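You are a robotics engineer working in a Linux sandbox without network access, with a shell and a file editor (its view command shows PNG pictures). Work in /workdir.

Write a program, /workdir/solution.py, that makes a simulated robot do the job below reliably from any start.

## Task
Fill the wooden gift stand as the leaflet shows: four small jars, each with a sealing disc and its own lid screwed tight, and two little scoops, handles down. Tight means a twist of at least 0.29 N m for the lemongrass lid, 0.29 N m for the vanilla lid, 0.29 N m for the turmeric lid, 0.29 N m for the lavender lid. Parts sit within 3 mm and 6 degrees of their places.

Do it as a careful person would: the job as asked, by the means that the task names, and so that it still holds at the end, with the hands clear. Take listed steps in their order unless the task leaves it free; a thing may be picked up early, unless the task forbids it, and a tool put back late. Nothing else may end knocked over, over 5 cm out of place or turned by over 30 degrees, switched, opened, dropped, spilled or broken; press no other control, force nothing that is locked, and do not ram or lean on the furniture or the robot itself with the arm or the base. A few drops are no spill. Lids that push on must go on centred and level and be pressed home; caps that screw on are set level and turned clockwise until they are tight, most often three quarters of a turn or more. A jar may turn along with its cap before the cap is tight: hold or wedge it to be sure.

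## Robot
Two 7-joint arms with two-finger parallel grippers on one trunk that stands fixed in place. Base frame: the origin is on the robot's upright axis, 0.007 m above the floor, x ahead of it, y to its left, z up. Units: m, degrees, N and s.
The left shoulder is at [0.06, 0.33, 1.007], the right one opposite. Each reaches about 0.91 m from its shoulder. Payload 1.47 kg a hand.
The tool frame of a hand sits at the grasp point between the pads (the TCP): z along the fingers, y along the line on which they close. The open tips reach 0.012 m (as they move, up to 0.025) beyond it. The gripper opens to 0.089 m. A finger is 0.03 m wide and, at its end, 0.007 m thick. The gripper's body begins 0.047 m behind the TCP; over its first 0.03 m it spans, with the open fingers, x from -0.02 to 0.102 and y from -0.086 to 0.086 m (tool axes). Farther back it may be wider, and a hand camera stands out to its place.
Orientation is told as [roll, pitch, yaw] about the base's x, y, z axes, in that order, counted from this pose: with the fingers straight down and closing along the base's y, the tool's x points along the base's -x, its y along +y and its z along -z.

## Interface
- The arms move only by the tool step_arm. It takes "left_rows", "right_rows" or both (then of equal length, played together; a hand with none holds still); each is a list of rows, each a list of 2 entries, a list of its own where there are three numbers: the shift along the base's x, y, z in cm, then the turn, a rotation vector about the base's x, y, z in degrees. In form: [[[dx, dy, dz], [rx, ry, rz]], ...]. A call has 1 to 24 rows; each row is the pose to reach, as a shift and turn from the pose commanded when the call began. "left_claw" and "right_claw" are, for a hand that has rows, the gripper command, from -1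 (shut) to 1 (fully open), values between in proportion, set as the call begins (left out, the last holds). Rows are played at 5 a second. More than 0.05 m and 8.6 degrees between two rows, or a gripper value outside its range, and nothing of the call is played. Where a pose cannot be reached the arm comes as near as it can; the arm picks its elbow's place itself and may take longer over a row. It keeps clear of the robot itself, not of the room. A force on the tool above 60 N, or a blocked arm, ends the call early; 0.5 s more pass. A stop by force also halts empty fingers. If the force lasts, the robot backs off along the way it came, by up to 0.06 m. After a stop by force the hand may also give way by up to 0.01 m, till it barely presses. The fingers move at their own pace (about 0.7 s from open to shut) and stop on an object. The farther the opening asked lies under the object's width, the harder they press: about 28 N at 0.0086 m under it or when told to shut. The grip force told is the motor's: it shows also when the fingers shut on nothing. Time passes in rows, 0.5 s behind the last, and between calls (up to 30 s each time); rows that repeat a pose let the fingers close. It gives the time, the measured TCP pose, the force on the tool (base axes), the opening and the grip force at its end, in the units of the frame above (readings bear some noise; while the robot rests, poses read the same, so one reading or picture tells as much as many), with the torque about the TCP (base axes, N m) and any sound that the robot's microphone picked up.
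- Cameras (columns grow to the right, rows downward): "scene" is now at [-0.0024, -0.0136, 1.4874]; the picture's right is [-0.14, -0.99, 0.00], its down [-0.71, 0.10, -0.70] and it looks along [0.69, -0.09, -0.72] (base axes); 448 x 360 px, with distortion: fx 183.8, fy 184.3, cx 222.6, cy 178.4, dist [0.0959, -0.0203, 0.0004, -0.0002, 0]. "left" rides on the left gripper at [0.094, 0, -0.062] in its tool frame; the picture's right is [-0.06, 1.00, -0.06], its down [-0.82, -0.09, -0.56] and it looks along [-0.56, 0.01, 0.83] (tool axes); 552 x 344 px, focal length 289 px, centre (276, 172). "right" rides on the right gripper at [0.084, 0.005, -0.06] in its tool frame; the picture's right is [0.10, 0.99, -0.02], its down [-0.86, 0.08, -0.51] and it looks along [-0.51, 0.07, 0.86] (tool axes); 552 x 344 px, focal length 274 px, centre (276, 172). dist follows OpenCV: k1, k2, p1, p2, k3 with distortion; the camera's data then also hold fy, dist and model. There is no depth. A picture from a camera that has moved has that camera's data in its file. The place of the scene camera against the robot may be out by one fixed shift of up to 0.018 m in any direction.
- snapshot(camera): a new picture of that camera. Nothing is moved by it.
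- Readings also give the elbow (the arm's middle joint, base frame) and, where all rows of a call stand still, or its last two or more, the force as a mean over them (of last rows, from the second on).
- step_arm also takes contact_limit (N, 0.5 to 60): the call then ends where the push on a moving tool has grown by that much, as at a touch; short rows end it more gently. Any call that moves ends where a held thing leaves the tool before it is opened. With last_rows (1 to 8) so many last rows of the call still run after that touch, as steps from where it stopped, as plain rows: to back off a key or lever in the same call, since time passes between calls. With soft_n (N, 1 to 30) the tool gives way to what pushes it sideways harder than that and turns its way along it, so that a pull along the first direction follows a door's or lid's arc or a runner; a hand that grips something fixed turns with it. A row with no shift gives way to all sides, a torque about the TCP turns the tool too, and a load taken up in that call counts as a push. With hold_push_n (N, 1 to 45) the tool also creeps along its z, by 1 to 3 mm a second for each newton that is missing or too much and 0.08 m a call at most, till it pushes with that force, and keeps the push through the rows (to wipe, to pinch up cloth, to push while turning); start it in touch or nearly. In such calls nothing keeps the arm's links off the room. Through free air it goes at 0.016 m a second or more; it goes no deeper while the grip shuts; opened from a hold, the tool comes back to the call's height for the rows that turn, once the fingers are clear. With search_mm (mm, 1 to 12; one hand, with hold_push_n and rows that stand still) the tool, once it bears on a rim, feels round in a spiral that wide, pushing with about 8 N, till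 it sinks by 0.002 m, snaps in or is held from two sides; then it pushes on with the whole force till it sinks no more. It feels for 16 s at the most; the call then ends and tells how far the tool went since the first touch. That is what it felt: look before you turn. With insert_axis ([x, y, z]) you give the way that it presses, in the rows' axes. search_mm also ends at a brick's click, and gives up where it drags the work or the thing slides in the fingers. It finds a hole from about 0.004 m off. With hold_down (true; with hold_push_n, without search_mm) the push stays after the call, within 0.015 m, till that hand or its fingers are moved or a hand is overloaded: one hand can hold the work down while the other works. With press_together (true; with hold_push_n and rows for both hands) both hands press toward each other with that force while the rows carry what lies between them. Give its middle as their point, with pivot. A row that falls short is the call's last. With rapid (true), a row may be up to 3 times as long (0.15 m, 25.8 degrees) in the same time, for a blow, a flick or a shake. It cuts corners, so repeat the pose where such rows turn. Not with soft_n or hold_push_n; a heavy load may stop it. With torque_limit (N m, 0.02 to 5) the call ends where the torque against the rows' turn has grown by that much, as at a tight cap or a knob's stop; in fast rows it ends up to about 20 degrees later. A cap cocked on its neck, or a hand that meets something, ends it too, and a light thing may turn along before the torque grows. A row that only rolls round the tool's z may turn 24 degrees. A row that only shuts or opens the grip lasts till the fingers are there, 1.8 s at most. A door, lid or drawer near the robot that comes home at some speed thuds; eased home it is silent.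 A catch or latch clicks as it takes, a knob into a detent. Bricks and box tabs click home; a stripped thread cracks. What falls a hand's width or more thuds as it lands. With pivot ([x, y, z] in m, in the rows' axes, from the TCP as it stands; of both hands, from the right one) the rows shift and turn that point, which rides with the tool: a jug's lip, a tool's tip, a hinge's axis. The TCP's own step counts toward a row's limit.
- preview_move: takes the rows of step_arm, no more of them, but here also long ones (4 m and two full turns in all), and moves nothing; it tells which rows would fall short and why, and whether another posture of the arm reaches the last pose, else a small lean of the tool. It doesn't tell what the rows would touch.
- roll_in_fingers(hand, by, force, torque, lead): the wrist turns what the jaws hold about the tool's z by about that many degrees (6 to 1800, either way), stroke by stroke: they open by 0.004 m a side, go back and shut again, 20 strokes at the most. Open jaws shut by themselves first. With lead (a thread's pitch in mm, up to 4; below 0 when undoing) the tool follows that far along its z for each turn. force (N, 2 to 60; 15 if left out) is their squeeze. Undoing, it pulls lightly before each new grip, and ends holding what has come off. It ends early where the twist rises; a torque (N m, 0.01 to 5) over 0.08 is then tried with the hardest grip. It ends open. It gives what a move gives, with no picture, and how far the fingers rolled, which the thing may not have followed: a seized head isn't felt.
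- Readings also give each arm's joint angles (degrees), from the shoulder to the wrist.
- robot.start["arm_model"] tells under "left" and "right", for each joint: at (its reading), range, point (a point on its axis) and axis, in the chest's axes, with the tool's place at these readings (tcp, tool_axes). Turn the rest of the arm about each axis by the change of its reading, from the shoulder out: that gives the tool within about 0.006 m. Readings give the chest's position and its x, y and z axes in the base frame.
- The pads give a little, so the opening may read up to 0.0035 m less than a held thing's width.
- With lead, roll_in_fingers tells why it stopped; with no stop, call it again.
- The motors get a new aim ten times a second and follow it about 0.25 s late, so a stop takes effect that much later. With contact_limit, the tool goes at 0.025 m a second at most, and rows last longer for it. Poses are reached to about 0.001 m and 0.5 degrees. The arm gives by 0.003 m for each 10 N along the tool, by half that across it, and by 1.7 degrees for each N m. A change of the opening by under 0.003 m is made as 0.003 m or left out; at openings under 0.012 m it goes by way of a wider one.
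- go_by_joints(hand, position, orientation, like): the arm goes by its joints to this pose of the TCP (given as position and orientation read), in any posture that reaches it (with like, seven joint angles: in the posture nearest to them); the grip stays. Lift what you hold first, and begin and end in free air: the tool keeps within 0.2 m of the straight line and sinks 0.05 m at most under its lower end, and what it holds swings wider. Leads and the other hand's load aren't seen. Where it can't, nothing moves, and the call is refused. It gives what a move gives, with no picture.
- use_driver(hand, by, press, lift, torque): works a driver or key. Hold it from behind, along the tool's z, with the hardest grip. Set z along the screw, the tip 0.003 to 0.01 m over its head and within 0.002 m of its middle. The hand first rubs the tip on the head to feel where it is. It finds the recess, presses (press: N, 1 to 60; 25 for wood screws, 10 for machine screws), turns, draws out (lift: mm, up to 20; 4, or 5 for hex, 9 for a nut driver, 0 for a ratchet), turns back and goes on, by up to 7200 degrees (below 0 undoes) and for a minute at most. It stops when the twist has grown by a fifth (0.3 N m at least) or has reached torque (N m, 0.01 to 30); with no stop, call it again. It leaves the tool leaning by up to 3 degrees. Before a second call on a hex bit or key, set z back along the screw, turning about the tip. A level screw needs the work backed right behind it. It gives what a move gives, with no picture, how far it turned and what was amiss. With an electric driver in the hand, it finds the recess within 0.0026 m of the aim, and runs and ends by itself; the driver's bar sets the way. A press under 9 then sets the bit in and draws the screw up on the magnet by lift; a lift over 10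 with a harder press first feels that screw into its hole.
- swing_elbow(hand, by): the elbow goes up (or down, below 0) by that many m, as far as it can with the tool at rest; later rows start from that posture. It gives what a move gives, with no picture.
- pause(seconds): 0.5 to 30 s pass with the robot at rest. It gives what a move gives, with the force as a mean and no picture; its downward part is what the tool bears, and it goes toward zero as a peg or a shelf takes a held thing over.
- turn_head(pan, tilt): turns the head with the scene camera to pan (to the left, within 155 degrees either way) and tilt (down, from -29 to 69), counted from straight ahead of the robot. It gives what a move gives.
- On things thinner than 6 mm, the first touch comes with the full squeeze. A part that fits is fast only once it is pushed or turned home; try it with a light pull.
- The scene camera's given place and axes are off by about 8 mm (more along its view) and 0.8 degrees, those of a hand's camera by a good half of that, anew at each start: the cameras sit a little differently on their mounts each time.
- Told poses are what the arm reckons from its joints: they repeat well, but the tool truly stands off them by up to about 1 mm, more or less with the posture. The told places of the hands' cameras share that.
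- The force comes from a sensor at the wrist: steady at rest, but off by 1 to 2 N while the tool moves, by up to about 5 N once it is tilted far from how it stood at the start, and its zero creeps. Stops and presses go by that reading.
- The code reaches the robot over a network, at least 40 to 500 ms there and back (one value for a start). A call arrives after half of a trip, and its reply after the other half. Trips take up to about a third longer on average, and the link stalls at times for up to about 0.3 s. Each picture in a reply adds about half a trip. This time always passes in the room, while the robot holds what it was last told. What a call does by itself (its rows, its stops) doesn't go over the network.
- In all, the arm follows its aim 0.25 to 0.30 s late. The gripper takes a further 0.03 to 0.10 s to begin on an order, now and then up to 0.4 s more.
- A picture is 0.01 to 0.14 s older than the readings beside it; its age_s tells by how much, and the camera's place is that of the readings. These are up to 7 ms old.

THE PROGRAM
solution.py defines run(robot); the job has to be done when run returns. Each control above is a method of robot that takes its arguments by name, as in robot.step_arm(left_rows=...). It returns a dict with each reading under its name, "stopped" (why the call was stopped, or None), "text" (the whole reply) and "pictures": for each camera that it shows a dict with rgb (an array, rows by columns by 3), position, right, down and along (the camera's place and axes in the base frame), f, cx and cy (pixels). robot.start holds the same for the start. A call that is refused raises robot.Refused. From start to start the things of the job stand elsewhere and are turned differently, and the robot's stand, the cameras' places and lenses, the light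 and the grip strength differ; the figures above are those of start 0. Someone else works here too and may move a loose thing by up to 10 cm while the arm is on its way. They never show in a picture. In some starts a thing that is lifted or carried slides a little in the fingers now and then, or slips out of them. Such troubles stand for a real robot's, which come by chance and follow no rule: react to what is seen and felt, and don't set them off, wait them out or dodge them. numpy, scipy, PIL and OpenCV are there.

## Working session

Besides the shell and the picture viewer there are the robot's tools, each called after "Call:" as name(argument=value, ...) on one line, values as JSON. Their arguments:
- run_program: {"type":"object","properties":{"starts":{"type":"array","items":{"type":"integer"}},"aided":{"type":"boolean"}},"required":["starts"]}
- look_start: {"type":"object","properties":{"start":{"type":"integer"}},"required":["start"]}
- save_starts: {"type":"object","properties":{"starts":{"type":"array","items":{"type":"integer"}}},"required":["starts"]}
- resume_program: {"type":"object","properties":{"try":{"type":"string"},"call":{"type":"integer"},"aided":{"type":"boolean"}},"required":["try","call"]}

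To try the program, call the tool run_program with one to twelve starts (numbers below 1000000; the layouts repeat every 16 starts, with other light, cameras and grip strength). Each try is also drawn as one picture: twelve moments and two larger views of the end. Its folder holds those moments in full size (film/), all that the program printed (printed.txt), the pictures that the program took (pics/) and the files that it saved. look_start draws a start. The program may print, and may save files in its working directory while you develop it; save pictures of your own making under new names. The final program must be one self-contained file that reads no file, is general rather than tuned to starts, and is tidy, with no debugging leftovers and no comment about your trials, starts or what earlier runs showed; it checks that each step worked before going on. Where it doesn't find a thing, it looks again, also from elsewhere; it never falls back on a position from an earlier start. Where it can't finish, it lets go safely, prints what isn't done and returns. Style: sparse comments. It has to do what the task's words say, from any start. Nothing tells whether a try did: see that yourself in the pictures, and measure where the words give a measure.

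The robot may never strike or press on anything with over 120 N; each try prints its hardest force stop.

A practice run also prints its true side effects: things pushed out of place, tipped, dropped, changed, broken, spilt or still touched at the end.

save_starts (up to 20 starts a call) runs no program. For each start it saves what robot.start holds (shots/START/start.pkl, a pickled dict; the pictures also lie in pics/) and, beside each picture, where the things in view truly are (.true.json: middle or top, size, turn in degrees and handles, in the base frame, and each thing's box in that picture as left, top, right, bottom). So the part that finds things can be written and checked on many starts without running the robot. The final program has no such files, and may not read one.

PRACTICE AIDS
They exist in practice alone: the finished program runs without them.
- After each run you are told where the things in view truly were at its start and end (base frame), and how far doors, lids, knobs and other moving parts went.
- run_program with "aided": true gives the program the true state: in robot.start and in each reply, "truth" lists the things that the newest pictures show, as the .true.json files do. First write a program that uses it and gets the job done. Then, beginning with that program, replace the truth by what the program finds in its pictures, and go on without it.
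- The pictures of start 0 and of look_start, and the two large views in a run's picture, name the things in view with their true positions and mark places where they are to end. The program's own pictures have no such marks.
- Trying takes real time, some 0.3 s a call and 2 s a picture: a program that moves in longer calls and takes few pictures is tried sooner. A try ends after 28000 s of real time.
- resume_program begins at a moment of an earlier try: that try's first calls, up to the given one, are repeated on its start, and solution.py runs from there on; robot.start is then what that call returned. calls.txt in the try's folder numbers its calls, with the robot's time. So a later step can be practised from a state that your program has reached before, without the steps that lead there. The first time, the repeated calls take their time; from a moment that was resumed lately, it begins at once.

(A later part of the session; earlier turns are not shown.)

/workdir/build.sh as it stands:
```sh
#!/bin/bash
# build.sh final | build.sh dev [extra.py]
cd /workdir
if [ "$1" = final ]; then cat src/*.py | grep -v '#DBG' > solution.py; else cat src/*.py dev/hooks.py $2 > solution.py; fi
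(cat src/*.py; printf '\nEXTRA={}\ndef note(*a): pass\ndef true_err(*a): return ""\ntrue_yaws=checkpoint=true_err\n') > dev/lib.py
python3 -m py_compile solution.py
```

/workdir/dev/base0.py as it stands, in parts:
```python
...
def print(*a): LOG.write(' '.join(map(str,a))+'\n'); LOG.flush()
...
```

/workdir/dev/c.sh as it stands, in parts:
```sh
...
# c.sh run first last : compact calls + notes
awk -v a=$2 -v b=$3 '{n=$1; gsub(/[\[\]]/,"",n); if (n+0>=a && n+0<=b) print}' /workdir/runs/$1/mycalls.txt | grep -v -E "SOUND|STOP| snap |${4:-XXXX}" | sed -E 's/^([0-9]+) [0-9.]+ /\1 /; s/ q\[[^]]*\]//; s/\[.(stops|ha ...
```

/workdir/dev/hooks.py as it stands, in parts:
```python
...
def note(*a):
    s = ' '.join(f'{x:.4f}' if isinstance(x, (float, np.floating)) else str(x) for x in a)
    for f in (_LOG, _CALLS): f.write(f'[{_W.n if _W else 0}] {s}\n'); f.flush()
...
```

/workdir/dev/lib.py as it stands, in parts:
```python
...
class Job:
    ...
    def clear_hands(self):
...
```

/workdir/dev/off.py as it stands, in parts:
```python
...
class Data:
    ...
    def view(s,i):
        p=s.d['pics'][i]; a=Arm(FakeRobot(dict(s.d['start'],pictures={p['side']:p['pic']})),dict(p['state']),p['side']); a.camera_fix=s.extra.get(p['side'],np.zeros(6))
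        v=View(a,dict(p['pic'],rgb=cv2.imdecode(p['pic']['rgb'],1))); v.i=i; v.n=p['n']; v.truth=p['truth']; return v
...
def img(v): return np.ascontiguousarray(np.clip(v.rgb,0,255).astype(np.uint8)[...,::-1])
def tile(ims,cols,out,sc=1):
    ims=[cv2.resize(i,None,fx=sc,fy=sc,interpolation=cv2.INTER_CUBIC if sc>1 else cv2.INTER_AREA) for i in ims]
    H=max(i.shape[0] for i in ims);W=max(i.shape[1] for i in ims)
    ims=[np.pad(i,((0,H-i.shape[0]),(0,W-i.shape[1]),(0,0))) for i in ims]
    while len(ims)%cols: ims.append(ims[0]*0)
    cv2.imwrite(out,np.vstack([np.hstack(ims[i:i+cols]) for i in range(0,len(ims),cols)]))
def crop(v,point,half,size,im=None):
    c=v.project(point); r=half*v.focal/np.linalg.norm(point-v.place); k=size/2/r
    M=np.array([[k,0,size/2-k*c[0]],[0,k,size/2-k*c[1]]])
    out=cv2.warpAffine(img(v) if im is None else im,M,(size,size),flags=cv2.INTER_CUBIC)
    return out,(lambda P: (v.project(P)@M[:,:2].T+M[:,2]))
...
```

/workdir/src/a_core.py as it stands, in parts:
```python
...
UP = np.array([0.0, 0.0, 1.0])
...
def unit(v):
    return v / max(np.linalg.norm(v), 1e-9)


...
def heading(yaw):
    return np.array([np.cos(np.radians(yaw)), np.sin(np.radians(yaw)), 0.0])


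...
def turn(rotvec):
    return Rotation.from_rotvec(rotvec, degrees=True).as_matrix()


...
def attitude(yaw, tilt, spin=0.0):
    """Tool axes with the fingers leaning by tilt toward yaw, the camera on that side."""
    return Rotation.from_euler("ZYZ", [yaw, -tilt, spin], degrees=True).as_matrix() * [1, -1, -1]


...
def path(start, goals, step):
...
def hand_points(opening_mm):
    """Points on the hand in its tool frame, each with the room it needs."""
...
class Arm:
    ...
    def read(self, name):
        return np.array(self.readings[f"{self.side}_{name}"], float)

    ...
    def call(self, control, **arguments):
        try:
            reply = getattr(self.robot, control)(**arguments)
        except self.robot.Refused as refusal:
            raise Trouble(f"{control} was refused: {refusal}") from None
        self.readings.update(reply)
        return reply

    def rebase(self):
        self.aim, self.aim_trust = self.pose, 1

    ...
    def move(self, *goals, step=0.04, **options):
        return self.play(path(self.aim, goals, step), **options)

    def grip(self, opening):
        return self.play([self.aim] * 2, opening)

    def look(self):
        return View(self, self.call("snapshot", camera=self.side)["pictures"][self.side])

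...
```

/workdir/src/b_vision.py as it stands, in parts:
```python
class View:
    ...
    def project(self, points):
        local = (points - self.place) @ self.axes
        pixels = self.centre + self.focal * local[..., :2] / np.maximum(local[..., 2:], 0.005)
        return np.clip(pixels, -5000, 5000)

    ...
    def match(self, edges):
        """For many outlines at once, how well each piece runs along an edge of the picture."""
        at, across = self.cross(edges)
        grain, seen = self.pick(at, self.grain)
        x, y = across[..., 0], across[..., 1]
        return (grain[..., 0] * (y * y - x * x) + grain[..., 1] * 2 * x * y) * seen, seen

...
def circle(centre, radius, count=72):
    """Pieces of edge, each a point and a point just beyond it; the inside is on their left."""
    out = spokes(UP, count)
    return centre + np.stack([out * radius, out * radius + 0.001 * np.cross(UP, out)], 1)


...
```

View /workdir/runs/016_start1/film.png

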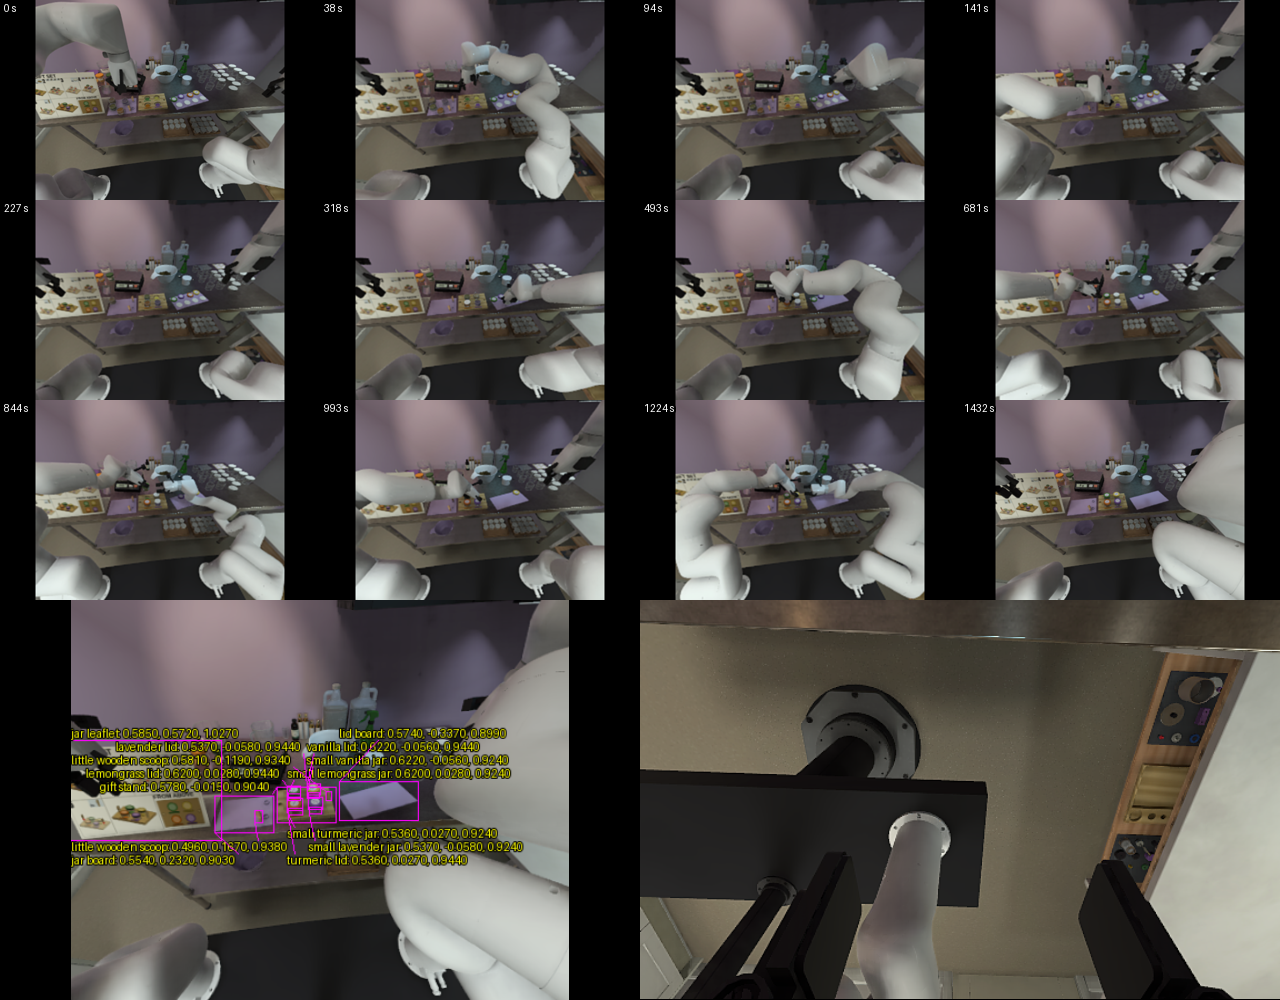

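```bash
cd /workdir && for s in 0 1 2 4 6 8 9 10; do echo "## $s"; grep -E "TROUBLE|==|CRASH" runs/016_start$s/log.txt | grep -v "== .* jar$" | sed -E 's/tightening the /T:/; s/TROUBLE/!!/' | cut -c1-100 | tr '\n' ';' | cut -c1-1500; echo; done
```

```text
## 0
[0] == looking round;[135] == turmeric disc;[156] == lemongrass disc;[178] == lavender disc;[198] == vanilla disc;[213] !! vanilla disc the disc is not in the fingers as it should be;[213] == vanilla disc;[252] == turmeric lid;[338] !! turmeric lid the lid did not go home;[338] == turmeric lid;[405] == T:turmeric lid;[441] == lemongrass lid;[484] == T:lemongrass lid;[495] !! T:lemongrass lid the closed jar slipped out of the fingers;[495] == T:lemongrass lid;[547] == lavender lid;[590] == T:lavender lid;[664] !! T:lavender lid the hand fell short of its goal;[664] == T:lavender lid;[735] == vanilla lid;[778] == T:vanilla lid;[816] == scoop;[848] == scoop;

## 1
[0] == looking round;[137] == turmeric disc;[157] == lemongrass disc;[178] == lavender disc;[198] == vanilla disc;[218] == turmeric lid;[260] == T:turmeric lid;[294] == lemongrass lid;[337] == T:lemongrass lid;[355] !! T:lemongrass lid the hand was stopped on its way: stopped in row 18 (right hand): the arm w;[355] == T:lemongrass lid;[388] !! T:lemongrass lid the hand was stopped on its way: stopped in row 18 (right hand): the arm w;[388] == T:lemongrass lid;[421] !! T:lemongrass lid the hand was stopped on its way: stopped in row 18 (right hand): the arm w;[421] == lavender lid;[480] == T:lavender lid;[520] == vanilla lid;[563] == T:vanilla lid;[607] == scoop;[627] == scoop;[640] !! scoop the scoop is not in the fingers as it should be;[640] == scoop;[672] !! scoop the scoop is not in the fingers as it should be;[672] == scoop;[704] !! scoop the scoop is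 not in the fingers as it should be;

## 2
[0] == looking round;[140] == turmeric disc;[161] == lemongrass disc;[181] == lavender disc;[201] == vanilla disc;[221] == turmeric lid;[263] == T:turmeric lid;[347] !! T:turmeric lid the hand fell short of its goal;[347] == T:turmeric lid;[443] !! T:turmeric lid the hand fell short of its goal;[443] == T:turmeric lid;[468] !! T:turmeric lid the closed jar is no longer where it was;[468] == lemongrass lid;[576] !! lemongrass lid the lid did not go home;[576] == lemongrass lid;[649] == T:lemongrass lid;[667] !! T:lemongrass lid the hand was stopped on its way: stopped in row 18 (right hand): the arm w;[667] == T:lemongrass lid;[718] !! T:lemongrass lid the hand was stopped on its way: stopped in row 19 (right hand): the arm w;[718] == T:lemongrass lid;[757] !! T:lemongrass lid the hand was stopped on its way: stopped in row 19 (right hand): the arm w;[757] == lavender lid;[822] == T:lavender lid;[840] !! T:lavender lid the hand was stopped on its way: stopped in row 20 (right hand): the arm was;[840] == T:lavender lid;[879] !! T:lavender lid the hand was stopped on its way: stopped in row 20 (right hand): the arm was;[879] == T:lavender lid;[918] !! T:lavender lid the hand fell short of its goal;[918] == vanilla lid;[983] == T:vanilla lid;[1021] == scoop;[1042] == scoop;

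## 4
[0] == looking round;[134] == turmeric disc;[155] == lemongrass disc;[175] == lavender disc;[195] == vanilla disc;[216] == turmeric lid;[258] == T:turmeric lid;[470] !! T:turmeric lid the hand fell short of its goal;[470] == T:turmeric lid;[562] !! T:turmeric lid the closed jar slipped out of the fingers;[562] == T:turmeric lid;[680] !! T:turmeric lid the hand fell short of its goal;[680] == lemongrass lid;[738] == T:lemongrass lid;[920] !! T:lemongrass lid the hand fell short of its goal;[920] == T:lemongrass lid;[1019] !! T:lemongrass lid the hand fell short of its goal;[1019] == T:lemongrass lid;[1052] !! T:lemongrass lid the hand fell short of its goal;[1052] == lavender lid;[1111] == T:lavender lid;[1212] == vanilla lid;[1276] == T:vanilla lid;[1294] !! T:vanilla lid the hand was stopped on its way: stopped in row 18 (right hand): the arm was;[1294] == T:vanilla lid;[1312] !! T:vanilla lid the closed jar is no longer where it was;[1312] == T:vanilla lid;[1345] !! T:vanilla lid the hand was stopped on its way: stopped in row 18 (right hand): the arm was;[1345] == scoop;[1381] == scoop;[1396] !! scoop the scoop is not in the fingers as it should be;[1396] == scoop;[1426] !! scoop the scoop is not in the fingers as it should be;[1426] == scoop;

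## 6
[0] == looking round;[135] == turmeric disc;[156] == lemongrass disc;[176] == lavender disc;[196] == vanilla disc;[216] == turmeric lid;[259] == T:turmeric lid;[277] !! T:turmeric lid the hand fell short of its goal;[277] == T:turmeric lid;[310] !! T:turmeric lid the hand was stopped on its way: stopped in row 19 (right hand): the arm was;[310] == T:turmeric lid;[343] !! T:turmeric lid the hand was stopped on its way: stopped in row 19 (right hand): the arm was;[343] == lemongrass lid;[370] !! lemongrass lid the lid slipped out of the fingers;[370] == lemongrass lid;[435] == T:lemongrass lid;[453] !! T:lemongrass lid the hand was stopped on its way: stopped in row 19 (right hand): the arm w;[453] == T:lemongrass lid;[490] !! T:lemongrass lid the second hand met something on its way to the jar;[490] == T:lemongrass lid;[752] !! T:lemongrass lid the hand fell short of its goal;[752] == lavender lid;[754] !! lavender lid the hand fell short of its goal;[754] == lavender lid;[755] !! lavender lid the hand fell short of its goal;[755] == lavender lid;[756] !! lavender lid the hand fell short of its goal;[756] == vanilla lid;[757] !! vanilla lid the hand fell short of its goal;[757] == vanilla lid;[758] !! vanilla lid the hand fell short of its goal;[758] == vanilla lid;[759] !! vanilla lid the hand fell short of its goal;[759] == scoop;[760] !! scoop the hand fell short of its goal;[760] == scoop;[761] !! scoop the hand fell short of its goal;[761] == scoop;[762] !! scoop the hand

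## 8
[0] == looking round;[135] == turmeric disc;[156] == lemongrass disc;[176] == lavender disc;[196] == vanilla disc;[216] == turmeric lid;[257] !! turmeric lid the hand fell short of its goal;[257] == turmeric lid;[273] !! turmeric lid it is nowhere to be seen;[273] == turmeric lid;[289] !! turmeric lid it is nowhere to be seen;[289] == T:turmeric lid;[322] !! T:turmeric lid the hand was stopped on its way: stopped in row 19 (right hand): the arm was;[322] == T:turmeric lid;[355] !! T:turmeric lid the hand was stopped on its way: stopped in row 19 (right hand): the arm was;[355] == T:turmeric lid;[388] !! T:turmeric lid the hand was stopped on its way: stopped in row 19 (right hand): the arm was;[388] == lemongrass lid;[446] !! lemongrass lid the hand fell short of its goal;[446] == lemongrass lid;[462] !! lemongrass lid it is nowhere to be seen;[462] == lemongrass lid;[478] !! lemongrass lid it is nowhere to be seen;[478] == T:lemongrass lid;[511] !! T:lemongrass lid the hand was stopped on its way: stopped in row 17 (right hand): the arm w;[511] == T:lemongrass lid;[544] !! T:lemongrass lid the hand was stopped on its way: stopped in row 17 (right hand): the arm w;[544] == T:lemongrass lid;[577] !! T:lemongrass lid the hand was stopped on its way: stopped in row 18 (right hand): the arm w;[577] == lavender lid;[636] == T:lavender lid;[654] !! T:lavender lid the hand was stopped on its way: stopped in row 19 (right hand): the arm was;[654] == T:lavender lid;[687] !! T:lavender

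## 9
[0] == looking round;[134] == turmeric disc;[155] == lemongrass disc;[175] == lavender disc;[195] == vanilla disc;[215] == turmeric lid;[270] == T:turmeric lid;[363] !! T:turmeric lid the hand fell short of its goal;[363] == T:turmeric lid;[471] !! T:turmeric lid the hand fell short of its goal;[471] == T:turmeric lid;[570] !! T:turmeric lid the hand fell short of its goal;[570] == lemongrass lid;[653] == T:lemongrass lid;[691] == lavender lid;[734] == T:lavender lid;[766] == vanilla lid;[829] == T:vanilla lid;[867] == scoop;[882] !! scoop the scoop is not in the fingers as it should be;[882] == scoop;[955] == scoop;[955] !! scoop it is nowhere to be seen;[955] == scoop;[1008] !! scoop it is nowhere to be seen;[1008] == scoop;[1060] !! scoop it is nowhere to be seen;

## 10
[0] == looking round;[64] !! turmeric jar the jar slipped out of the fingers;[161] == turmeric disc;[184] == lemongrass disc;[204] == lavender disc;[225] == vanilla disc;[245] == turmeric lid;[312] == T:turmeric lid;[330] !! T:turmeric lid the hand was stopped on its way: stopped in row 19 (right hand): the arm was;[330] == T:turmeric lid;[381] == lemongrass lid;[384] !! lemongrass lid the lid is no longer where it was;[384] == lemongrass lid;[443] == T:lemongrass lid;[461] !! T:lemongrass lid the hand was stopped on its way: stopped in row 19 (right hand): the arm w;[461] == T:lemongrass lid;[494] !! T:lemongrass lid the hand was stopped on its way: stopped in row 19 (right hand): the arm w;[494] == T:lemongrass lid;[520] !! T:lemongrass lid the closed jar slipped out of the fingers;[520] == lavender lid;[604] == T:lavender lid;[681] !! T:lavender lid the hand fell short of its goal;[681] == T:lavender lid;[699] !! T:lavender lid the closed jar is no longer where it was;[699] == T:lavender lid;[717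] !! T:lavender lid the closed jar is no longer where it was;[717] == vanilla lid;[796] == T:vanilla lid;[831] == scoop;[845] !! scoop the scoop is not in the fingers as it should be;[845] == scoop;[877] !! scoop the scoop is not in the fingers as it should be;[877] == scoop;[907] !! scoop the scoop is not in the fingers as it should be;[907] == scoop;[937] !! scoop the scoop is not in the fingers as it should be;[937] == scoop;
```

```bash
cd /workdir && awk '{n=$1; gsub(/[\[\]]/,"",n); if (n+0>=216 && n+0<=258) print}' runs/016_start8/mycalls.txt | grep -v -E "SOUND|STOP|follow|snap" | sed -E 's/^([0-9]+) [0-9.]+ /\1 /; s/\[.(stops|hardest).*//; s/, / /g; s/0\.([0-9])/.\1/g; s/ +/ /g' | cut -c1-190
```

```text
[216] track .6625 [.5 1. 0. ] .3000 ERR [-.6 -.2 .1] t0 gift
[216] inspect disc .9375 [.6 .2 .4] 2.3000 ERR [ .1 -.1 .4] t0 seal
[216] == turmeric lid
[216] plan lid turmeric right 20 50 80 .0000 1.6000 clear 16.7000
217 r [11 .506] [.5252 -.3802 .9737] [-.4 19.9 -13.0] F[-.3 .4 .6] T-.04 w.0672/.1 q[85 -71 -71 123 -57 76 -18] 
219 r [3] [.5611 -.3293 .9559] [-.1 2.0 -129.7] F[-.5 .1 .8] T-.04 w.0672/.0 q[96 -68 -76 120 -60 71 -13] rmeric lid [.563 -.328 .907] y-116 t0 
[220] take lid .9653 .9444 .0000 ERR [-.7 .2 .1] t0 turm
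221 r [2] [.562 -.329 .9572] [-.1 2.1 -129.8] F[-.4 .2 .7] T-.03 w.0672/.1 q[96 -68 -76 119 -60 71 -13] rmeric lid [.563 -.328 .907] y-116 t0 
222 r [4 7] [.5611 -.3292 .9282] [-.1 2.1 -129.7] F[-.5 .5 .7] T-.04 w.0672/.1 q[95 -69 -80 122 -63 68 -13] rmeric lid [.563 -.328 .907] y-116 t0 
223 r [2 -1.0] [.5612 -.3292 .9285] [-.1 2.1 -13.0] F[-.5 .3 1.0] T-.04 w.0568/27.5 q[95 -69 -80 122 -63 68 -13] rmeric lid [.563 -.328 .907] y-116 t0 
224 r [7] [.561 -.3292 .9528] [-.1 2.1 -13.0] F[-.4 .1 .8] T-.03 w.0568/28.1 q[95 -68 -77 120 -60 70 -13] rmeric lid [.563 -.328 .932] y-116 t0 
[225] load lid ERR [-.9 .2 .4] t0 turm
226 r [23] [.4984 .0454 1.0073] [-.1 19.9 -10.0] F[-.5 .3 .2] T-.03 w.0568/27.6 q[148 -56 -83 101 -52 69 -9] rmeric lid [.499 .047 .986] y-86 t0 
[227] load lid ERR [-.4 0. .9] t0 turm
[227] track .9469 [.1 0. 0. ] -.0000 ERR [-.5 -.1 .1] t0 gift
[227] under 1.0000 [ .7 -.4] ERR [-.2 -.2 37.9] t0 turm
228 r [4] [.5059 .1078 .9917] [.0 19.9 -10.0] F[-.8 -.3 .6] T-.05 w.0568/28.0 q[162 -56 -91 92 -54 68 -7] rmeric lid [.506 .11 .971] y-86 t0 
[229] load lid ERR [ .2 -.6 .3] t0 turm
230 r [2] [.5058 .1076 .9918] [-.1 19.9 -10.0] F[-.7 -.1 .5] T-.05 w.0568/27.8 q[162 -56 -91 92 -54 68 -7] rmeric lid [.506 .109 .971] y-86 t0 
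231 r [3 17] [.5054 .1073 .968] [-.1 2.0 -10.0] F[-.8 .1 1.2] T-.05 w.0568/27.7 q[162 -58 -92 94 -56 66 -6] rmeric lid [.506 .109 .947] y-86 t0 row 16 (right hand): the force on the tool cha
[231] lower [0. 0.] .2000 ERR [-.4 -0. .6] t0 turm
232 r [16] [.504 .1091 .967] [-.2 2.3 176.7] F[-.7 .9 7.2] T-.05 w.0568/28.1 q[175 -58 -91 90 -78 88 88] rmeric lid [.506 .109 .946] y-169 t0 
[232] stroke 320 [-.7 .9 7.2] -.0514 ERR [-.4 -0. .7] t0 turm jar161 lid-169
233 r [2] [.5048 .1078 .9669] [-.1 2.3 176.7] F[-.4 1.2 .9] T-.04 w.0568/28.0 q[175 -59 -90 89 -79 89 88] rmeric lid [.507 .108 .946] y-169 t0 
234 r [2 .506] [.5048 .1078 .9669] [-.1 2.3 176.7] F[.0 .8 .9] T-.05 w.0669/.1 q[175 -59 -90 89 -79 89 88] rmeric lid [.507 .108 .946] y-169 t0 
235 r [15] [.5058 .107 .9675] [-.2 2.1 176.2] F[.5 .7 1.2] T-.04 w.0669/.1 q[175 -60 -89 89 -80 91 89] rmeric lid [.507 .108 .946] y-169 t0 
236 r [2 -1.0] [.5051 .1074 .9678] [-.2 2.2 176.1] F[-.2 .9 1.0] T-.06 w.0568/27.6 q[175 -60 -89 89 -80 91 89] rmeric lid [.507 .107 .946] y-169 t0 
237 r [16] [.505 .1076 .9678] [-.4 2.3 175.4] F[-1.1 .4 6.9] T-.03 w.0568/27.7 q[176 -60 -89 89 -80 90 89] rmeric lid [.507 .108 .946] y-170 t0 
[237] stroke 230 [-1.1 .4 6.9] -.0318 ERR [-1.4 1. -.2] t0 turm jar161 lid-170
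238 r [2] [.5061 .1069 .9678] [-.4 2.2 175.2] F[-.7 1.3 1.0] T-.05 w.0568/27.6 q[175 -59 -90 89 -79 90 89] rmeric lid [.508 .107 .946] y-170 t0 
239 r [2 .506] [.5061 .1069 .9678] [-.4 2.2 175.2] F[.2 .6 .9] T-.05 w.0669/.0 q[175 -59 -90 89 -79 90 89] rmeric lid [.508 .107 .946] y-170 t0 
240 r [18] [.507 .1057 .9671] [-.1 2.1 -72.8] F[-1.0 -.1 -.1] T-.06 w.0669/.0 q[168 -78 -76 84 -69 88 -32] rmeric lid [.508 .107 .946] y-170 t0 
241 r [2 -1.0] [.5066 .1058 .9669] [-.1 2.1 -72.8] F[-1.0 .1 -.2] T-.06 w.0563/27.5 q[168 -78 -76 84 -69 88 -32] rmeric lid [.506 .107 .946] y-170 t0 
242 r [16] [.505 .1074 .9658] [-.5 2.2 -162.9] F[.0 1.1 6.2] T-.04 w.0563/27.5 q[169 -62 -86 95 -81 83 69] rmeric lid [.506 .108 .945] y100 t0 
[242] stroke 140 [0. 1.1 6.2] -.0407 ERR [-.4 1. -.2] t0 turm jar151 lid100
243 r [2] [.5043 .1075 .9659] [-.4 2.0 -162.9] F[.9 .7 1.5] T-.04 w.0563/27.8 q[169 -62 -86 95 -80 83 69] rmeric lid [.506 .108 .945] y100 t0 
244 r [2 .506] [.5042 .1075 .9659] [-.4 2.0 -162.9] F[-.1 .7 .9] T-.05 w.0664/.0 q[169 -62 -86 95 -80 83 69] rmeric lid [.505 .108 .945] y100 t0 
245 r [17] [.5061 .1064 .9656] [-.4 2.1 -87.2] F[-.7 -.2 .2] T-.04 w.0664/.0 q[165 -77 -78 89 -71 83 -16] rmeric lid [.505 .108 .945] y100 t0 
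246 r [2 -1.0] [.5061 .1066 .966] [.0 2.1 -87.2] F[-.8 .0 .1] T-.07 w.0568/27.7 q[165 -77 -78 90 -72 83 -15] rmeric lid [.506 .108 .945] y100 t0 
247 r [16] [.504 .1088 .9648] [.0 2.2 -177.1] F[.0 -.3 7.5] T-.04 w.0568/27.7 q[173 -60 -90 92 -80 87 83] rmeric lid [.505 .109 .944] y10 t0 
[247] stroke 50 [ 0. -.3 7.5] -.0395 ERR [ .6 -0. -.1] t0 turm jar146 lid10
248 r [2] [.5041 .1087 .9649] [.0 2.2 -177.1] F[.4 1.2 1.8] T-.07 w.0568/27.7 q[173 -60 -90 92 -80 87 83] rmeric lid [.505 .109 .944] y10 t0 
249 r [2 .506] [.504 .1087 .9649] [.0 2.2 -177.1] F[.1 1.1 1.2] T-.07 w.0669/.2 q[173 -60 -90 92 -80 87 83] rmeric lid [.505 .109 .944] y10 t0 
250 r [10] [.5051 .1074 .9647] [.0 19.8 -133.8] F[-.5 .6 .8] T-.05 w.0669/.0 q[164 -70 -81 97 -81 80 38] rmeric lid [.505 .109 .944] y10 t0 
251 r [2 -1.0] [.5053 .1073 .9647] [.0 19.8 -133.9] F[-.4 .6 .9] T-.05 w.0568/27.3 q[164 -70 -82 97 -81 80 38] rmeric lid [.506 .108 .944] y10 t0 
252 r [11] [.5046 .1086 .9642] [-.2 2.0 176.0] F[-1.0 .8 7.2] T-.05 w.0568/27.6 q[176 -61 -89 89 -81 91 89] rmeric lid [.506 .108 .943] y-40 t0 
[252] stroke 0 [-1. .8 7.2] -.0512 ERR [-.4 1. -.7] t0 turm jar143 lid-40
253 r [2] [.5047 .1086 .9642] [-.2 2.1 176.0] F[-.9 1.1 6.9] T-.07 w.0568/27.6 q[176 -61 -89 89 -81 91 89] rmeric lid [.506 .108 .943] y-40 t0 
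254 r [2 .506] [.5046 .1083 .9642] [-.1 2.0 176.0] F[-.2 .5 1.1] T-.04 w.0669/.1 q[176 -61 -89 89 -81 91 89] rmeric lid [.506 .108 .943] y-40 t0 
255 r [5] [.5058 .1062 .9722] [-.2 2.0 176.0] F[-.5 .6 .9] T-.05 w.0669/.0 q[175 -60 -89 89 -80 91 88] rmeric lid [.506 .108 .943] y-40 t0 
257 r [3] [.4422 .114 .9934] [-.4 2.0 172.7] F[-.2 .8 1.1] T-.06 w.0669/.0 q[175 -49 -91 94 -69 88 96] 
[257] TROUBLE turmeric lid the hand fell short of its goal
[257] == turmeric lid
258 r [16] [.3602 -.4108 1.2163] [.1 5.0 179.9] F[-.9 .5 .3] T-.02 w.0669/.1 q[104 -69 -28 95 -52 139 50] 
```

```bash
cd /workdir && python3 -c "
import pickle,numpy as np
np.set_printoptions(precision=4,suppress=True,linewidth=200)
st=pickle.load(open('shots/0/start.pkl','rb'))
for s in ('left','right'):
    m=st['arm_model'][s]
    for k,v in m.items(): print(s,k,np.round(v,4).tolist())
"; grep -h "STOP" runs/016_start*/log.txt | sed -E 's/^\[[0-9]+\] //; s/row [0-9]+//; s/[0-9.]+ N//' | sort | uniq -c
```

```text
left at [36.92, -10.01, 0.13, 91.24, 0.03, 98.77, -142.93]
left range [[-175.0, 175.0], [-116.0, 118.0], [-175.0, 175.0], [-3.0, 181.0], [-175.0, 175.0], [-95.0, 178.0], [-175.0, 175.0]]
left point [[0.06, 0.33, 0.0], [0.06, 0.33, 0.0], [0.0193, 0.3606, 0.2885], [0.0605, 0.3294, 0.2977], [0.3213, 0.1326, 0.4265], [0.3213, 0.1326, 0.4265], [0.3819, 0.0868, 0.3295]]
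left axis [[0.0, 0.0, -1.0], [0.6007, 0.7995, 0.0], [0.139, -0.1044, -0.9848], [0.6024, 0.7982, 0.0004], [-0.7888, 0.5954, -0.1524], [0.6025, 0.7981, -0.0001], [0.0001, 0.0, 1.0]]
      7 STOP stopped in  (left hand): the held thing left the tool; the commanded pose is now the measured one
    325 STOP stopped in  (left hand): the torque grew by the amount asked; the commanded pose is now the measured one
     22 STOP stopped in  (right hand): the arm was blocked (forearm on something outside); the commanded pose is now 
      7 STOP stopped in  (right hand): the arm was blocked; the commanded pose is now the measured one
      1 STOP stopped in  (right hand): the force on the tool passed its limit at  (the readings are from after th
     10 STOP stopped in  (right hand): the held thing left the tool; the commanded pose is now the measured oneTraceback (most recent call last):
  File "<string>", line 7, in <module>
    for k,v in m.items(): print(s,k,np.round(v,4).tolist())
                                    ~~~~~~~~^^^^^
    return _wrapfunc(a, 'round', decimals=decimals, out=out)
    return _wrapit(obj, method, *args, **kwds)
    result = getattr(arr, method)(*args, **kwds)
numpy._core._exceptions._UFuncOutputCastingError: Cannot cast ufunc 'multiply' output from dtype('float64') to dtype('bool') with casting rule 'same_kind'
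```

```bash
cd /workdir && cat > tmp/k1.py <<'E'
import sys,re,glob; sys.path.insert(0,'dev')
from off import *
st=pickle.load(open('shots/0/start.pkl','rb'))
print({k:(v if k not in('at','range','point','axis') else '') for k,v in st['arm_model']['right'].items()})
print(st['arm_model']['right']['range'],st['arm_model']['right']['axis'],st['arm_model']['right']['point'])
def fk(m,q):
    R=np.eye(3);t=np.zeros(3);P=[]
    for a,p,ax,v in zip(m['at'],m['point'],m['axis'],q):
        P.append(R@p+t); T=turn(unit(np.array(ax))*(v-a)); t=t+R@(np.array(p)-T@p); R=R@T
    return np.array(P)+[0,0,1.007],R@m['tcp']+t+[0,0,1.007],R@np.array(m['tool_axes']).T
if __name__=='__main__':
  for run in sorted(glob.glob('runs/016_*')):
    L=open(run+'/mycalls.txt').read().split('\n'); phase=''; out={}
    for l in L:
        if '== ' in l: phase=l.split()[-1] if 'tighten' not in l else 'T'
        m=re.match(r'(\d+) [\d.]+ ([lr]) .* q\[([^]]*)\]',l)
        if m and phase!='T' and int(m[1])<260:
            q=np.array(m[3].split(','),float); mod=st['arm_model']['left' if m[2]=='l' else 'right']; P,p,R=fk(mod,q)
            out.setdefault((m[2]),[]).append(np.r_[q,P[3,2]*100])
    for k,v in sorted(out.items()): v=np.array(v); print(run[9:],k,' '.join(f'{a:.0f}..{b:.0f}' for a,b in zip(v.min(0),v.max(0))))
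E
python3 tmp/k1.py; for s in 0 1 2 3 4 5 6 7 8 9 10 11 12 13 14 15 100; do python3 -c "
import pickle
st=pickle.load(open('shots/$s/start.pkl','rb')); print($s,[round(x) for x in st['left_joint angles']],[round(x) for x in st['right_joint angles']])"; done
```

```text
{'at': '', 'range': '', 'point': '', 'axis': '', 'slides': [False, False, False, False, False, False, False], 'tcp': [0.3285, -0.2124, 0.2233], 'tool_axes': [[-1.0, -0.0004, -0.0005], [-0.0004, 1.0, -0.0005], [0.0005, -0.0005, -1.0]]}
[[-175.0, 175.0], [-116.0, 118.0], [-175.0, 175.0], [-3.0, 181.0], [-175.0, 175.0], [-95.0, 178.0], [-175.0, 175.0]] [[0.0, 0.0, 1.0], [-0.9297, 0.3684, 0.0], [-0.1903, -0.4801, 0.8563], [-0.706, 0.673, 0.2205], [0.6998, 0.6149, 0.3637], [-0.6599, 0.7514, -0.0007], [0.0005, -0.0005, -1.0]] [[0.06, -0.33, 0.0], [0.06, -0.33, 0.0], [0.0043, -0.4707, 0.2509], [0.0401, -0.4411, 0.2754], [0.2713, -0.2624, 0.4701], [0.2713, -0.2624, 0.4701], [0.3284, -0.2123, 0.3731]]
start0 l -37..29 -79..36 -16..64 60..142 -40..44 25..104 -80..115 111..130
start0 r 10..144 -74..23 -96..25 63..142 -72..15 21..115 -90..97 111..130
start1 l -87..44 -71..32 -18..119 63..146 -33..52 21..104 -81..96 115..130
start1 r -28..47 -34..58 -32..51 47..149 -23..70 13..104 -116..88 112..130
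start10 l -145..19 -56..59 12..163 53..133 -65..55 26..113 -80..102 113..130
start10 r -21..147 -43..40 -126..31 56..137 -48..43 22..104 -85..87 120..130
start2 l -6..64 -69..45 -27..29 59..140 -41..49 24..108 -88..82 116..130
start2 r -47..17 -31..18 -26..71 71..151 -33..65 29..105 -89..90 128..130
start4 l -136..-3 -65..43 -4..146 60..132 -55..46 16..110 -71..97 112..130
start4 r -109..54 -31..50 -9..112 47..130 -69..48 22..112 -78..104 116..130
start6 l -32..31 -50..34 -17..44 61..133 -64..52 23..111 -84..110 122..130
start6 r -38..64 -29..44 -23..70 47..134 -37..36 20..112 -77..98 118..130
start8 l -93..48 -63..26 -27..96 86..148 -33..48 17..107 -86..92 115..130
start8 r 22..176 -78..27 -115..4 69..147 -81..55 24..139 -92..96 108..130
start9 l -54..36 -78..16 -21..65 92..153 -25..28 16..105 -92..92 112..130
start9 r 23..158 -57..43 -146..2 70..150 -48..44 20..112 -91..87 120..130
0 [37, -10, 0, 91, 0, 99, -143] [68, -31, -25, 97, -14, 111, -139]
1 [42, -12, -5, 93, -1, 98, -143] [-38, -14, -9, 102, -2, 91, 133]
2 [43, 4, 5, 88, 0, 88, -132] [-75, -26, 44, 98, 18, 101, 149]
3 [32, -13, 1, 86, 0, 107, -147] [-38, -12, -3, 96, -1, 96, 139]
4 [-53, -13, 4, 99, 1, 94, 131] [-32, 12, -8, 72, 2, 97, 141]
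5 [-44, -13, 8, 101, 2, 92, 144] [-20, -14, -26, 100, -6, 93, 134]
6 [52, -18, -16, 86, -6, 112, -146] [-17, 14, -26, 67, 6, 101, 139]
7 [46, 0, 6, 72, 0, 109, -128] [-48, -10, -12, 88, -2, 101, 120]
8 [60, -33, -21, 105, -12, 106, -142] [51, -13, -13, 94, -3, 99, -142]
9 [63, -28, -24, 108, -11, 98, -139] [62, -24, -22, 104, -9, 98, -140]
10 [-61, -13, 24, 96, 5, 96, 144] [-33, -12, -18, 96, -4, 96, 129]
11 [-52, -13, 16, 98, 4, 94, 144] [-42, -13, -9, 101, -2, 92, 129]
12 [54, -24, -18, 93, -8, 110, -145] [-49, -10, 7, 89, 1, 101, 138]
13 [34, -10, 3, 93, 0, 97, -143] [74, -29, -28, 94, -14, 112, -137]
14 [66, -22, -25, 95, -9, 105, -140] [64, -19, -24, 92, -8, 105, -141]
15 [45, -13, -7, 97, -2, 96, -143] [-41, -11, -13, 92, -3, 98, 126]
100 [-58, -12, 9, 95, 2, 96, 130] [57, -15, -18, 92, -5, 102, -142]
```

```bash
cd /workdir && cat > tmp/h1.py <<'E'
import sys; sys.path.insert(0,'dev')
from off import *
ims=[]
for run in ('016_start1','016_start0','016_start9'):
    D=Data('runs/'+run); sc=[]
    for i,p in enumerate(D.d['pics']):
        o='left' if p['side']=='right' else 'right'; s=p['state']
        P=np.array(s[o+'_position']); R=Rotation.from_euler('xyz',s[o+'_orientation'],degrees=True).as_matrix()*[-1,1,-1]
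        c=P+R@[0.06,0,-0.09]; d=c-p['pic']['position']; z=d@p['pic']['along']
        if z>0.08 and abs(d@p['pic']['right']/z)<.7 and abs(d@p['pic']['down']/z)<.4: sc.append((abs(unit(d)@R[:,1]),i,P,R,s[o+'_grip_width'],z))
    sc.sort(key=lambda x:-x[0]); print(run,[(round(x[0],2),x[1],round(x[5],2)) for x in sc[:8]])
    for _,i,P,R,w,z in sc[:1]:
        v=D.view(i); im=img(v); im=(255*(im/255)**.6).astype(np.uint8); ims.append(im.copy())
        for q in v.project(P+hand_points(round(w*1000))[:,:3]@R.T): cv2.circle(im,tuple(np.round(q).astype(int)),1,(0,255,0),-1)
        ims.append(im)
tile(ims,2,'tmp/h1.png')
E
python3 tmp/h1.py; ls tmp | head -80 | tr '\n' ' '
```

```text
016_start1 []
016_start0 []
016_start9 []
a.png a.py b.py c.py d.py h1.py k1.py l0.png lay.png o1 o2 s0.png scenes.png t.png t1.py t2.py t3.py t4.py u.png v1.py Traceback (most recent call last):
  File "/workdir/tmp/h1.py", line 16, in <module>
    tile(ims,2,'tmp/h1.png')
    ~~~~^^^^^^^^^^^^^^^^^^^^
  File "/workdir/dev/off.py", line 22, in tile
    H=max(i.shape[0] for i in ims);W=max(i.shape[1] for i in ims)
ValueError: max() iterable argument is empty
```

```bash
cd /workdir && cat > dev/x2.py <<'E'

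def dev_run(robot):
    job = Job(robot); job.clear_hands(); L, R = job.arms['left'], job.arms['right']
    for a in (L, R):
        o = a.call('go_by_joints', hand=a.side, position=a.read('position').tolist(), orientation=a.read('orientation').tolist(), like=[0, 0, 0, 90, 0, 90, 0]); a.rebase()
        note(o['text'][-300:], a.read('elbow'))
    Rr = attitude(90, 100); c = np.array([0.45, 0.1, 1.24])
    R.move((c - Rr @ (R.eye + 0.25 * R.gaze), Rr))
    for yaw in (0, -90):
        L.move((c - 0.07 * UP - 0.03 * heading(yaw), attitude(yaw, 0)))
        for w in (0, 0.057):
            L.grip(w); R.look()
    o = R.call('swing_elbow', hand='right', by=0.3); note(o['text'][-300:], R.read('elbow'))
    o = R.call('preview_move', right_rows=[[[60, 0, 0], [0, 0, 0]]]); note(o)
E
./build.sh dev dev/x2.py
```

```text
(no output)
```

Call:
run_program(starts=[13], aided=true)

```text
start 13: the program ran to its end; ended at 37 s after 19 calls; force stops 0; side effects: none; picture: runs/017_start13/film.png
truly, at the start (base frame, m): gift stand middle [0.534, -0.079, 0.902], turned -93.0 degrees; small lemongrass jar middle [0.504, 0.155, 0.924], turned -128.0 degrees; sealing disc middle [0.532, -0.272, 0.906], turned 176.0 degrees; small vanilla jar middle [0.582, 0.169, 0.924], turned -100.0 degrees; sealing disc middle [0.527, -0.345, 0.906], turned 176.0 degrees; small turmeric jar middle [0.495, 0.252, 0.924], turned -88.0 degrees; sealing disc middle [0.522, -0.418, 0.906], turned 176.0 degrees; small lavender jar middle [0.594, 0.244, 0.924], turned -53.0 degrees; sealing disc middle [0.517, -0.491, 0.906], turned 176.0 degrees; little wooden scoop middle [0.504, 0.098, 0.936], turned 156.0 degrees; little wooden scoop middle [0.585, 0.119, 0.936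], turned -106.0 degrees; lemongrass lid middle [0.621, -0.349, 0.908], turned 35.0 degrees; vanilla lid middle [0.611, -0.262, 0.908], turned 41.0 degrees; turmeric lid middle [0.631, -0.521, 0.906], turned 25.0 degrees; lavender lid middle [0.599, -0.415, 0.908], turned -102.0 degrees; jar board middle [0.546, 0.18, 0.901], turned -90.0 degrees
truly, at the end (base frame, m): gift stand middle [0.534, -0.079, 0.902], turned -93.0 degrees; small lemongrass jar middle [0.504, 0.155, 0.924], turned -128.0 degrees; sealing disc middle [0.532, -0.272, 0.906], turned 176.0 degrees; small vanilla jar middle [0.582, 0.169, 0.924], turned -100.0 degrees; sealing disc middle [0.527, -0.345, 0.906], turned 176.0 degrees; small turmeric jar middle [0.495, 0.252, 0.924], turned -88.0 degrees; sealing disc middle [0.522, -0.418, 0.906], turned 176.0 degrees; small lavender jar middle [0.594, 0.244, 0.924], turned -53.0 degrees; sealing disc middle [0.517, -0.491, 0.906], turned 176.0 degrees; little wooden scoop middle [0.504, 0.098, 0.936], turned 156.0 degrees; little wooden scoop middle [0.585, 0.119, 0.936], turned -106.0 degrees; lemongrass lid middle [0.621, -0.349, 0.908], turned 35.0 degrees; vanilla lid middle [0.611, -0.262, 0.908], turned 41.0 degrees; turmeric lid middle [0.631, -0.521, 0.906], turned 25.0 degrees; lavender lid middle [0.599, -0.415, 0.908], turned -102.0 degrees; jar board middle [0.546, 0.18, 0.901], turned -90.0 degrees
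```

```bash
cd /workdir && cat runs/017_start13/log.txt | tr '\n' ' ' | cut -c1-2200; echo; grep -E "^[0-9]+ .*(joints|elbow)" runs/017_start13/mycalls.txt | sed -E 's/\[\[.*q\[/q[/' | cut -c1-200; cat > tmp/h1.py <<'E'
import sys; sys.path.insert(0,'dev')
from off import *
ims=[]
D=Data('runs/017_start13')
for i,p in enumerate(D.d['pics']):
    s=p['state'];o='left'
    P=np.array(s[o+'_position']); R=Rotation.from_euler('xyz',s[o+'_orientation'],degrees=True).as_matrix()*[-1,1,-1]
    v=D.view(i); im,pr=crop(v,P+R@[0.02,0,-0.07],0.13,520); im=(255*(im/255)**.6).astype(np.uint8)
    if i%2:
      H=hand_points(round(s[o+'_grip_width']*1000))
      for q in pr(P+H[:,:3]@R.T): cv2.circle(im,tuple(np.round(q).astype(int)),1,(0,255,0),-1)
    ims.append(im[::-1,::-1])
tile(ims,2,'tmp/h1.png')
E
python3 tmp/h1.py
```

```text
[5] .02, -0.01] right_grip_width: 0.0889 right_gripper_force: 0.1 right_joint angles: [23.7, -32.7, -22.7, 102.3, -12.7, 103.1, 0.2] right_elbow: [-0.0388, -0.3962, 1.2801] chest position: [-0.0001, 0.0, 1.0073] chest axes: [[1.0, 0.0, 0.0], [0.0, 1.0, 0.0], [0.0, 0.0, 1.0]] head pan, tilt: [-8.3, 46.8] [-0.0329  0.311   1.289 ] [6]  0.03, 0.01] right_grip_width: 0.0889 right_gripper_force: 0.1 right_joint angles: [-12.4, -28.8, -2.1, 103.0, 0.0, 101.0, -14.5] right_elbow: [-0.033, -0.3119, 1.2891] chest position: [-0.0001, 0.0, 1.0073] chest axes: [[1.0, 0.0, 0.0], [0.0, 1.0, 0.0], [0.0, 0.0, 1.0]] head pan, tilt: [-8.3, 46.8] [-0.033  -0.3119  1.2891] [18] ht_joint angles: [40.7, -15.6, -31.1, 124.1, 95.7, 81.3, -112.7] right_elbow: [0.0508, -0.3738, 1.3009] right hand out of reach, approached as far as the arm can: row 1 chest position: [-0.0001, 0.0, 1.0073] chest axes: [[1.0, 0.0, 0.0], [0.0, 1.0, 0.0], [0.0, 0.0, 1.0]] head pan, tilt: [-8.3, 46.8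] [ 0.0508 -0.3738  1.3009] [19] {'stopped': None, 'text': 'right hand would fall short: row 1 (row 1: the arm is stretched; short by 0.312 m and 0.0 degrees; no clear posture reaches the last pose from here)', 'right hand would fall short': 'row 1 (row 1: the arm is stretched; short by 0.312 m and 0.0 degrees; no clear posture reaches the last pose from here)', 'pictures': {}} [19] END real 20 cpu 0 pics 4 

5 17.1 l go_by_joints q[-13, -29, -2, 103, 0, 101, -15]   
6 18.7 r go_by_joints q[-12, -29, -2, 103, 0, 101, -14]   
18 37.1 r swing_elbow [0.3] [0.4607, -0.0546, 1.2673] [-179.6, 80.0, 90.6] F[0.7, -0.6, -0.5] T0.1 w0.0889/0.0 q[41, -16, -31, 124, 96, 81, -113]   
```

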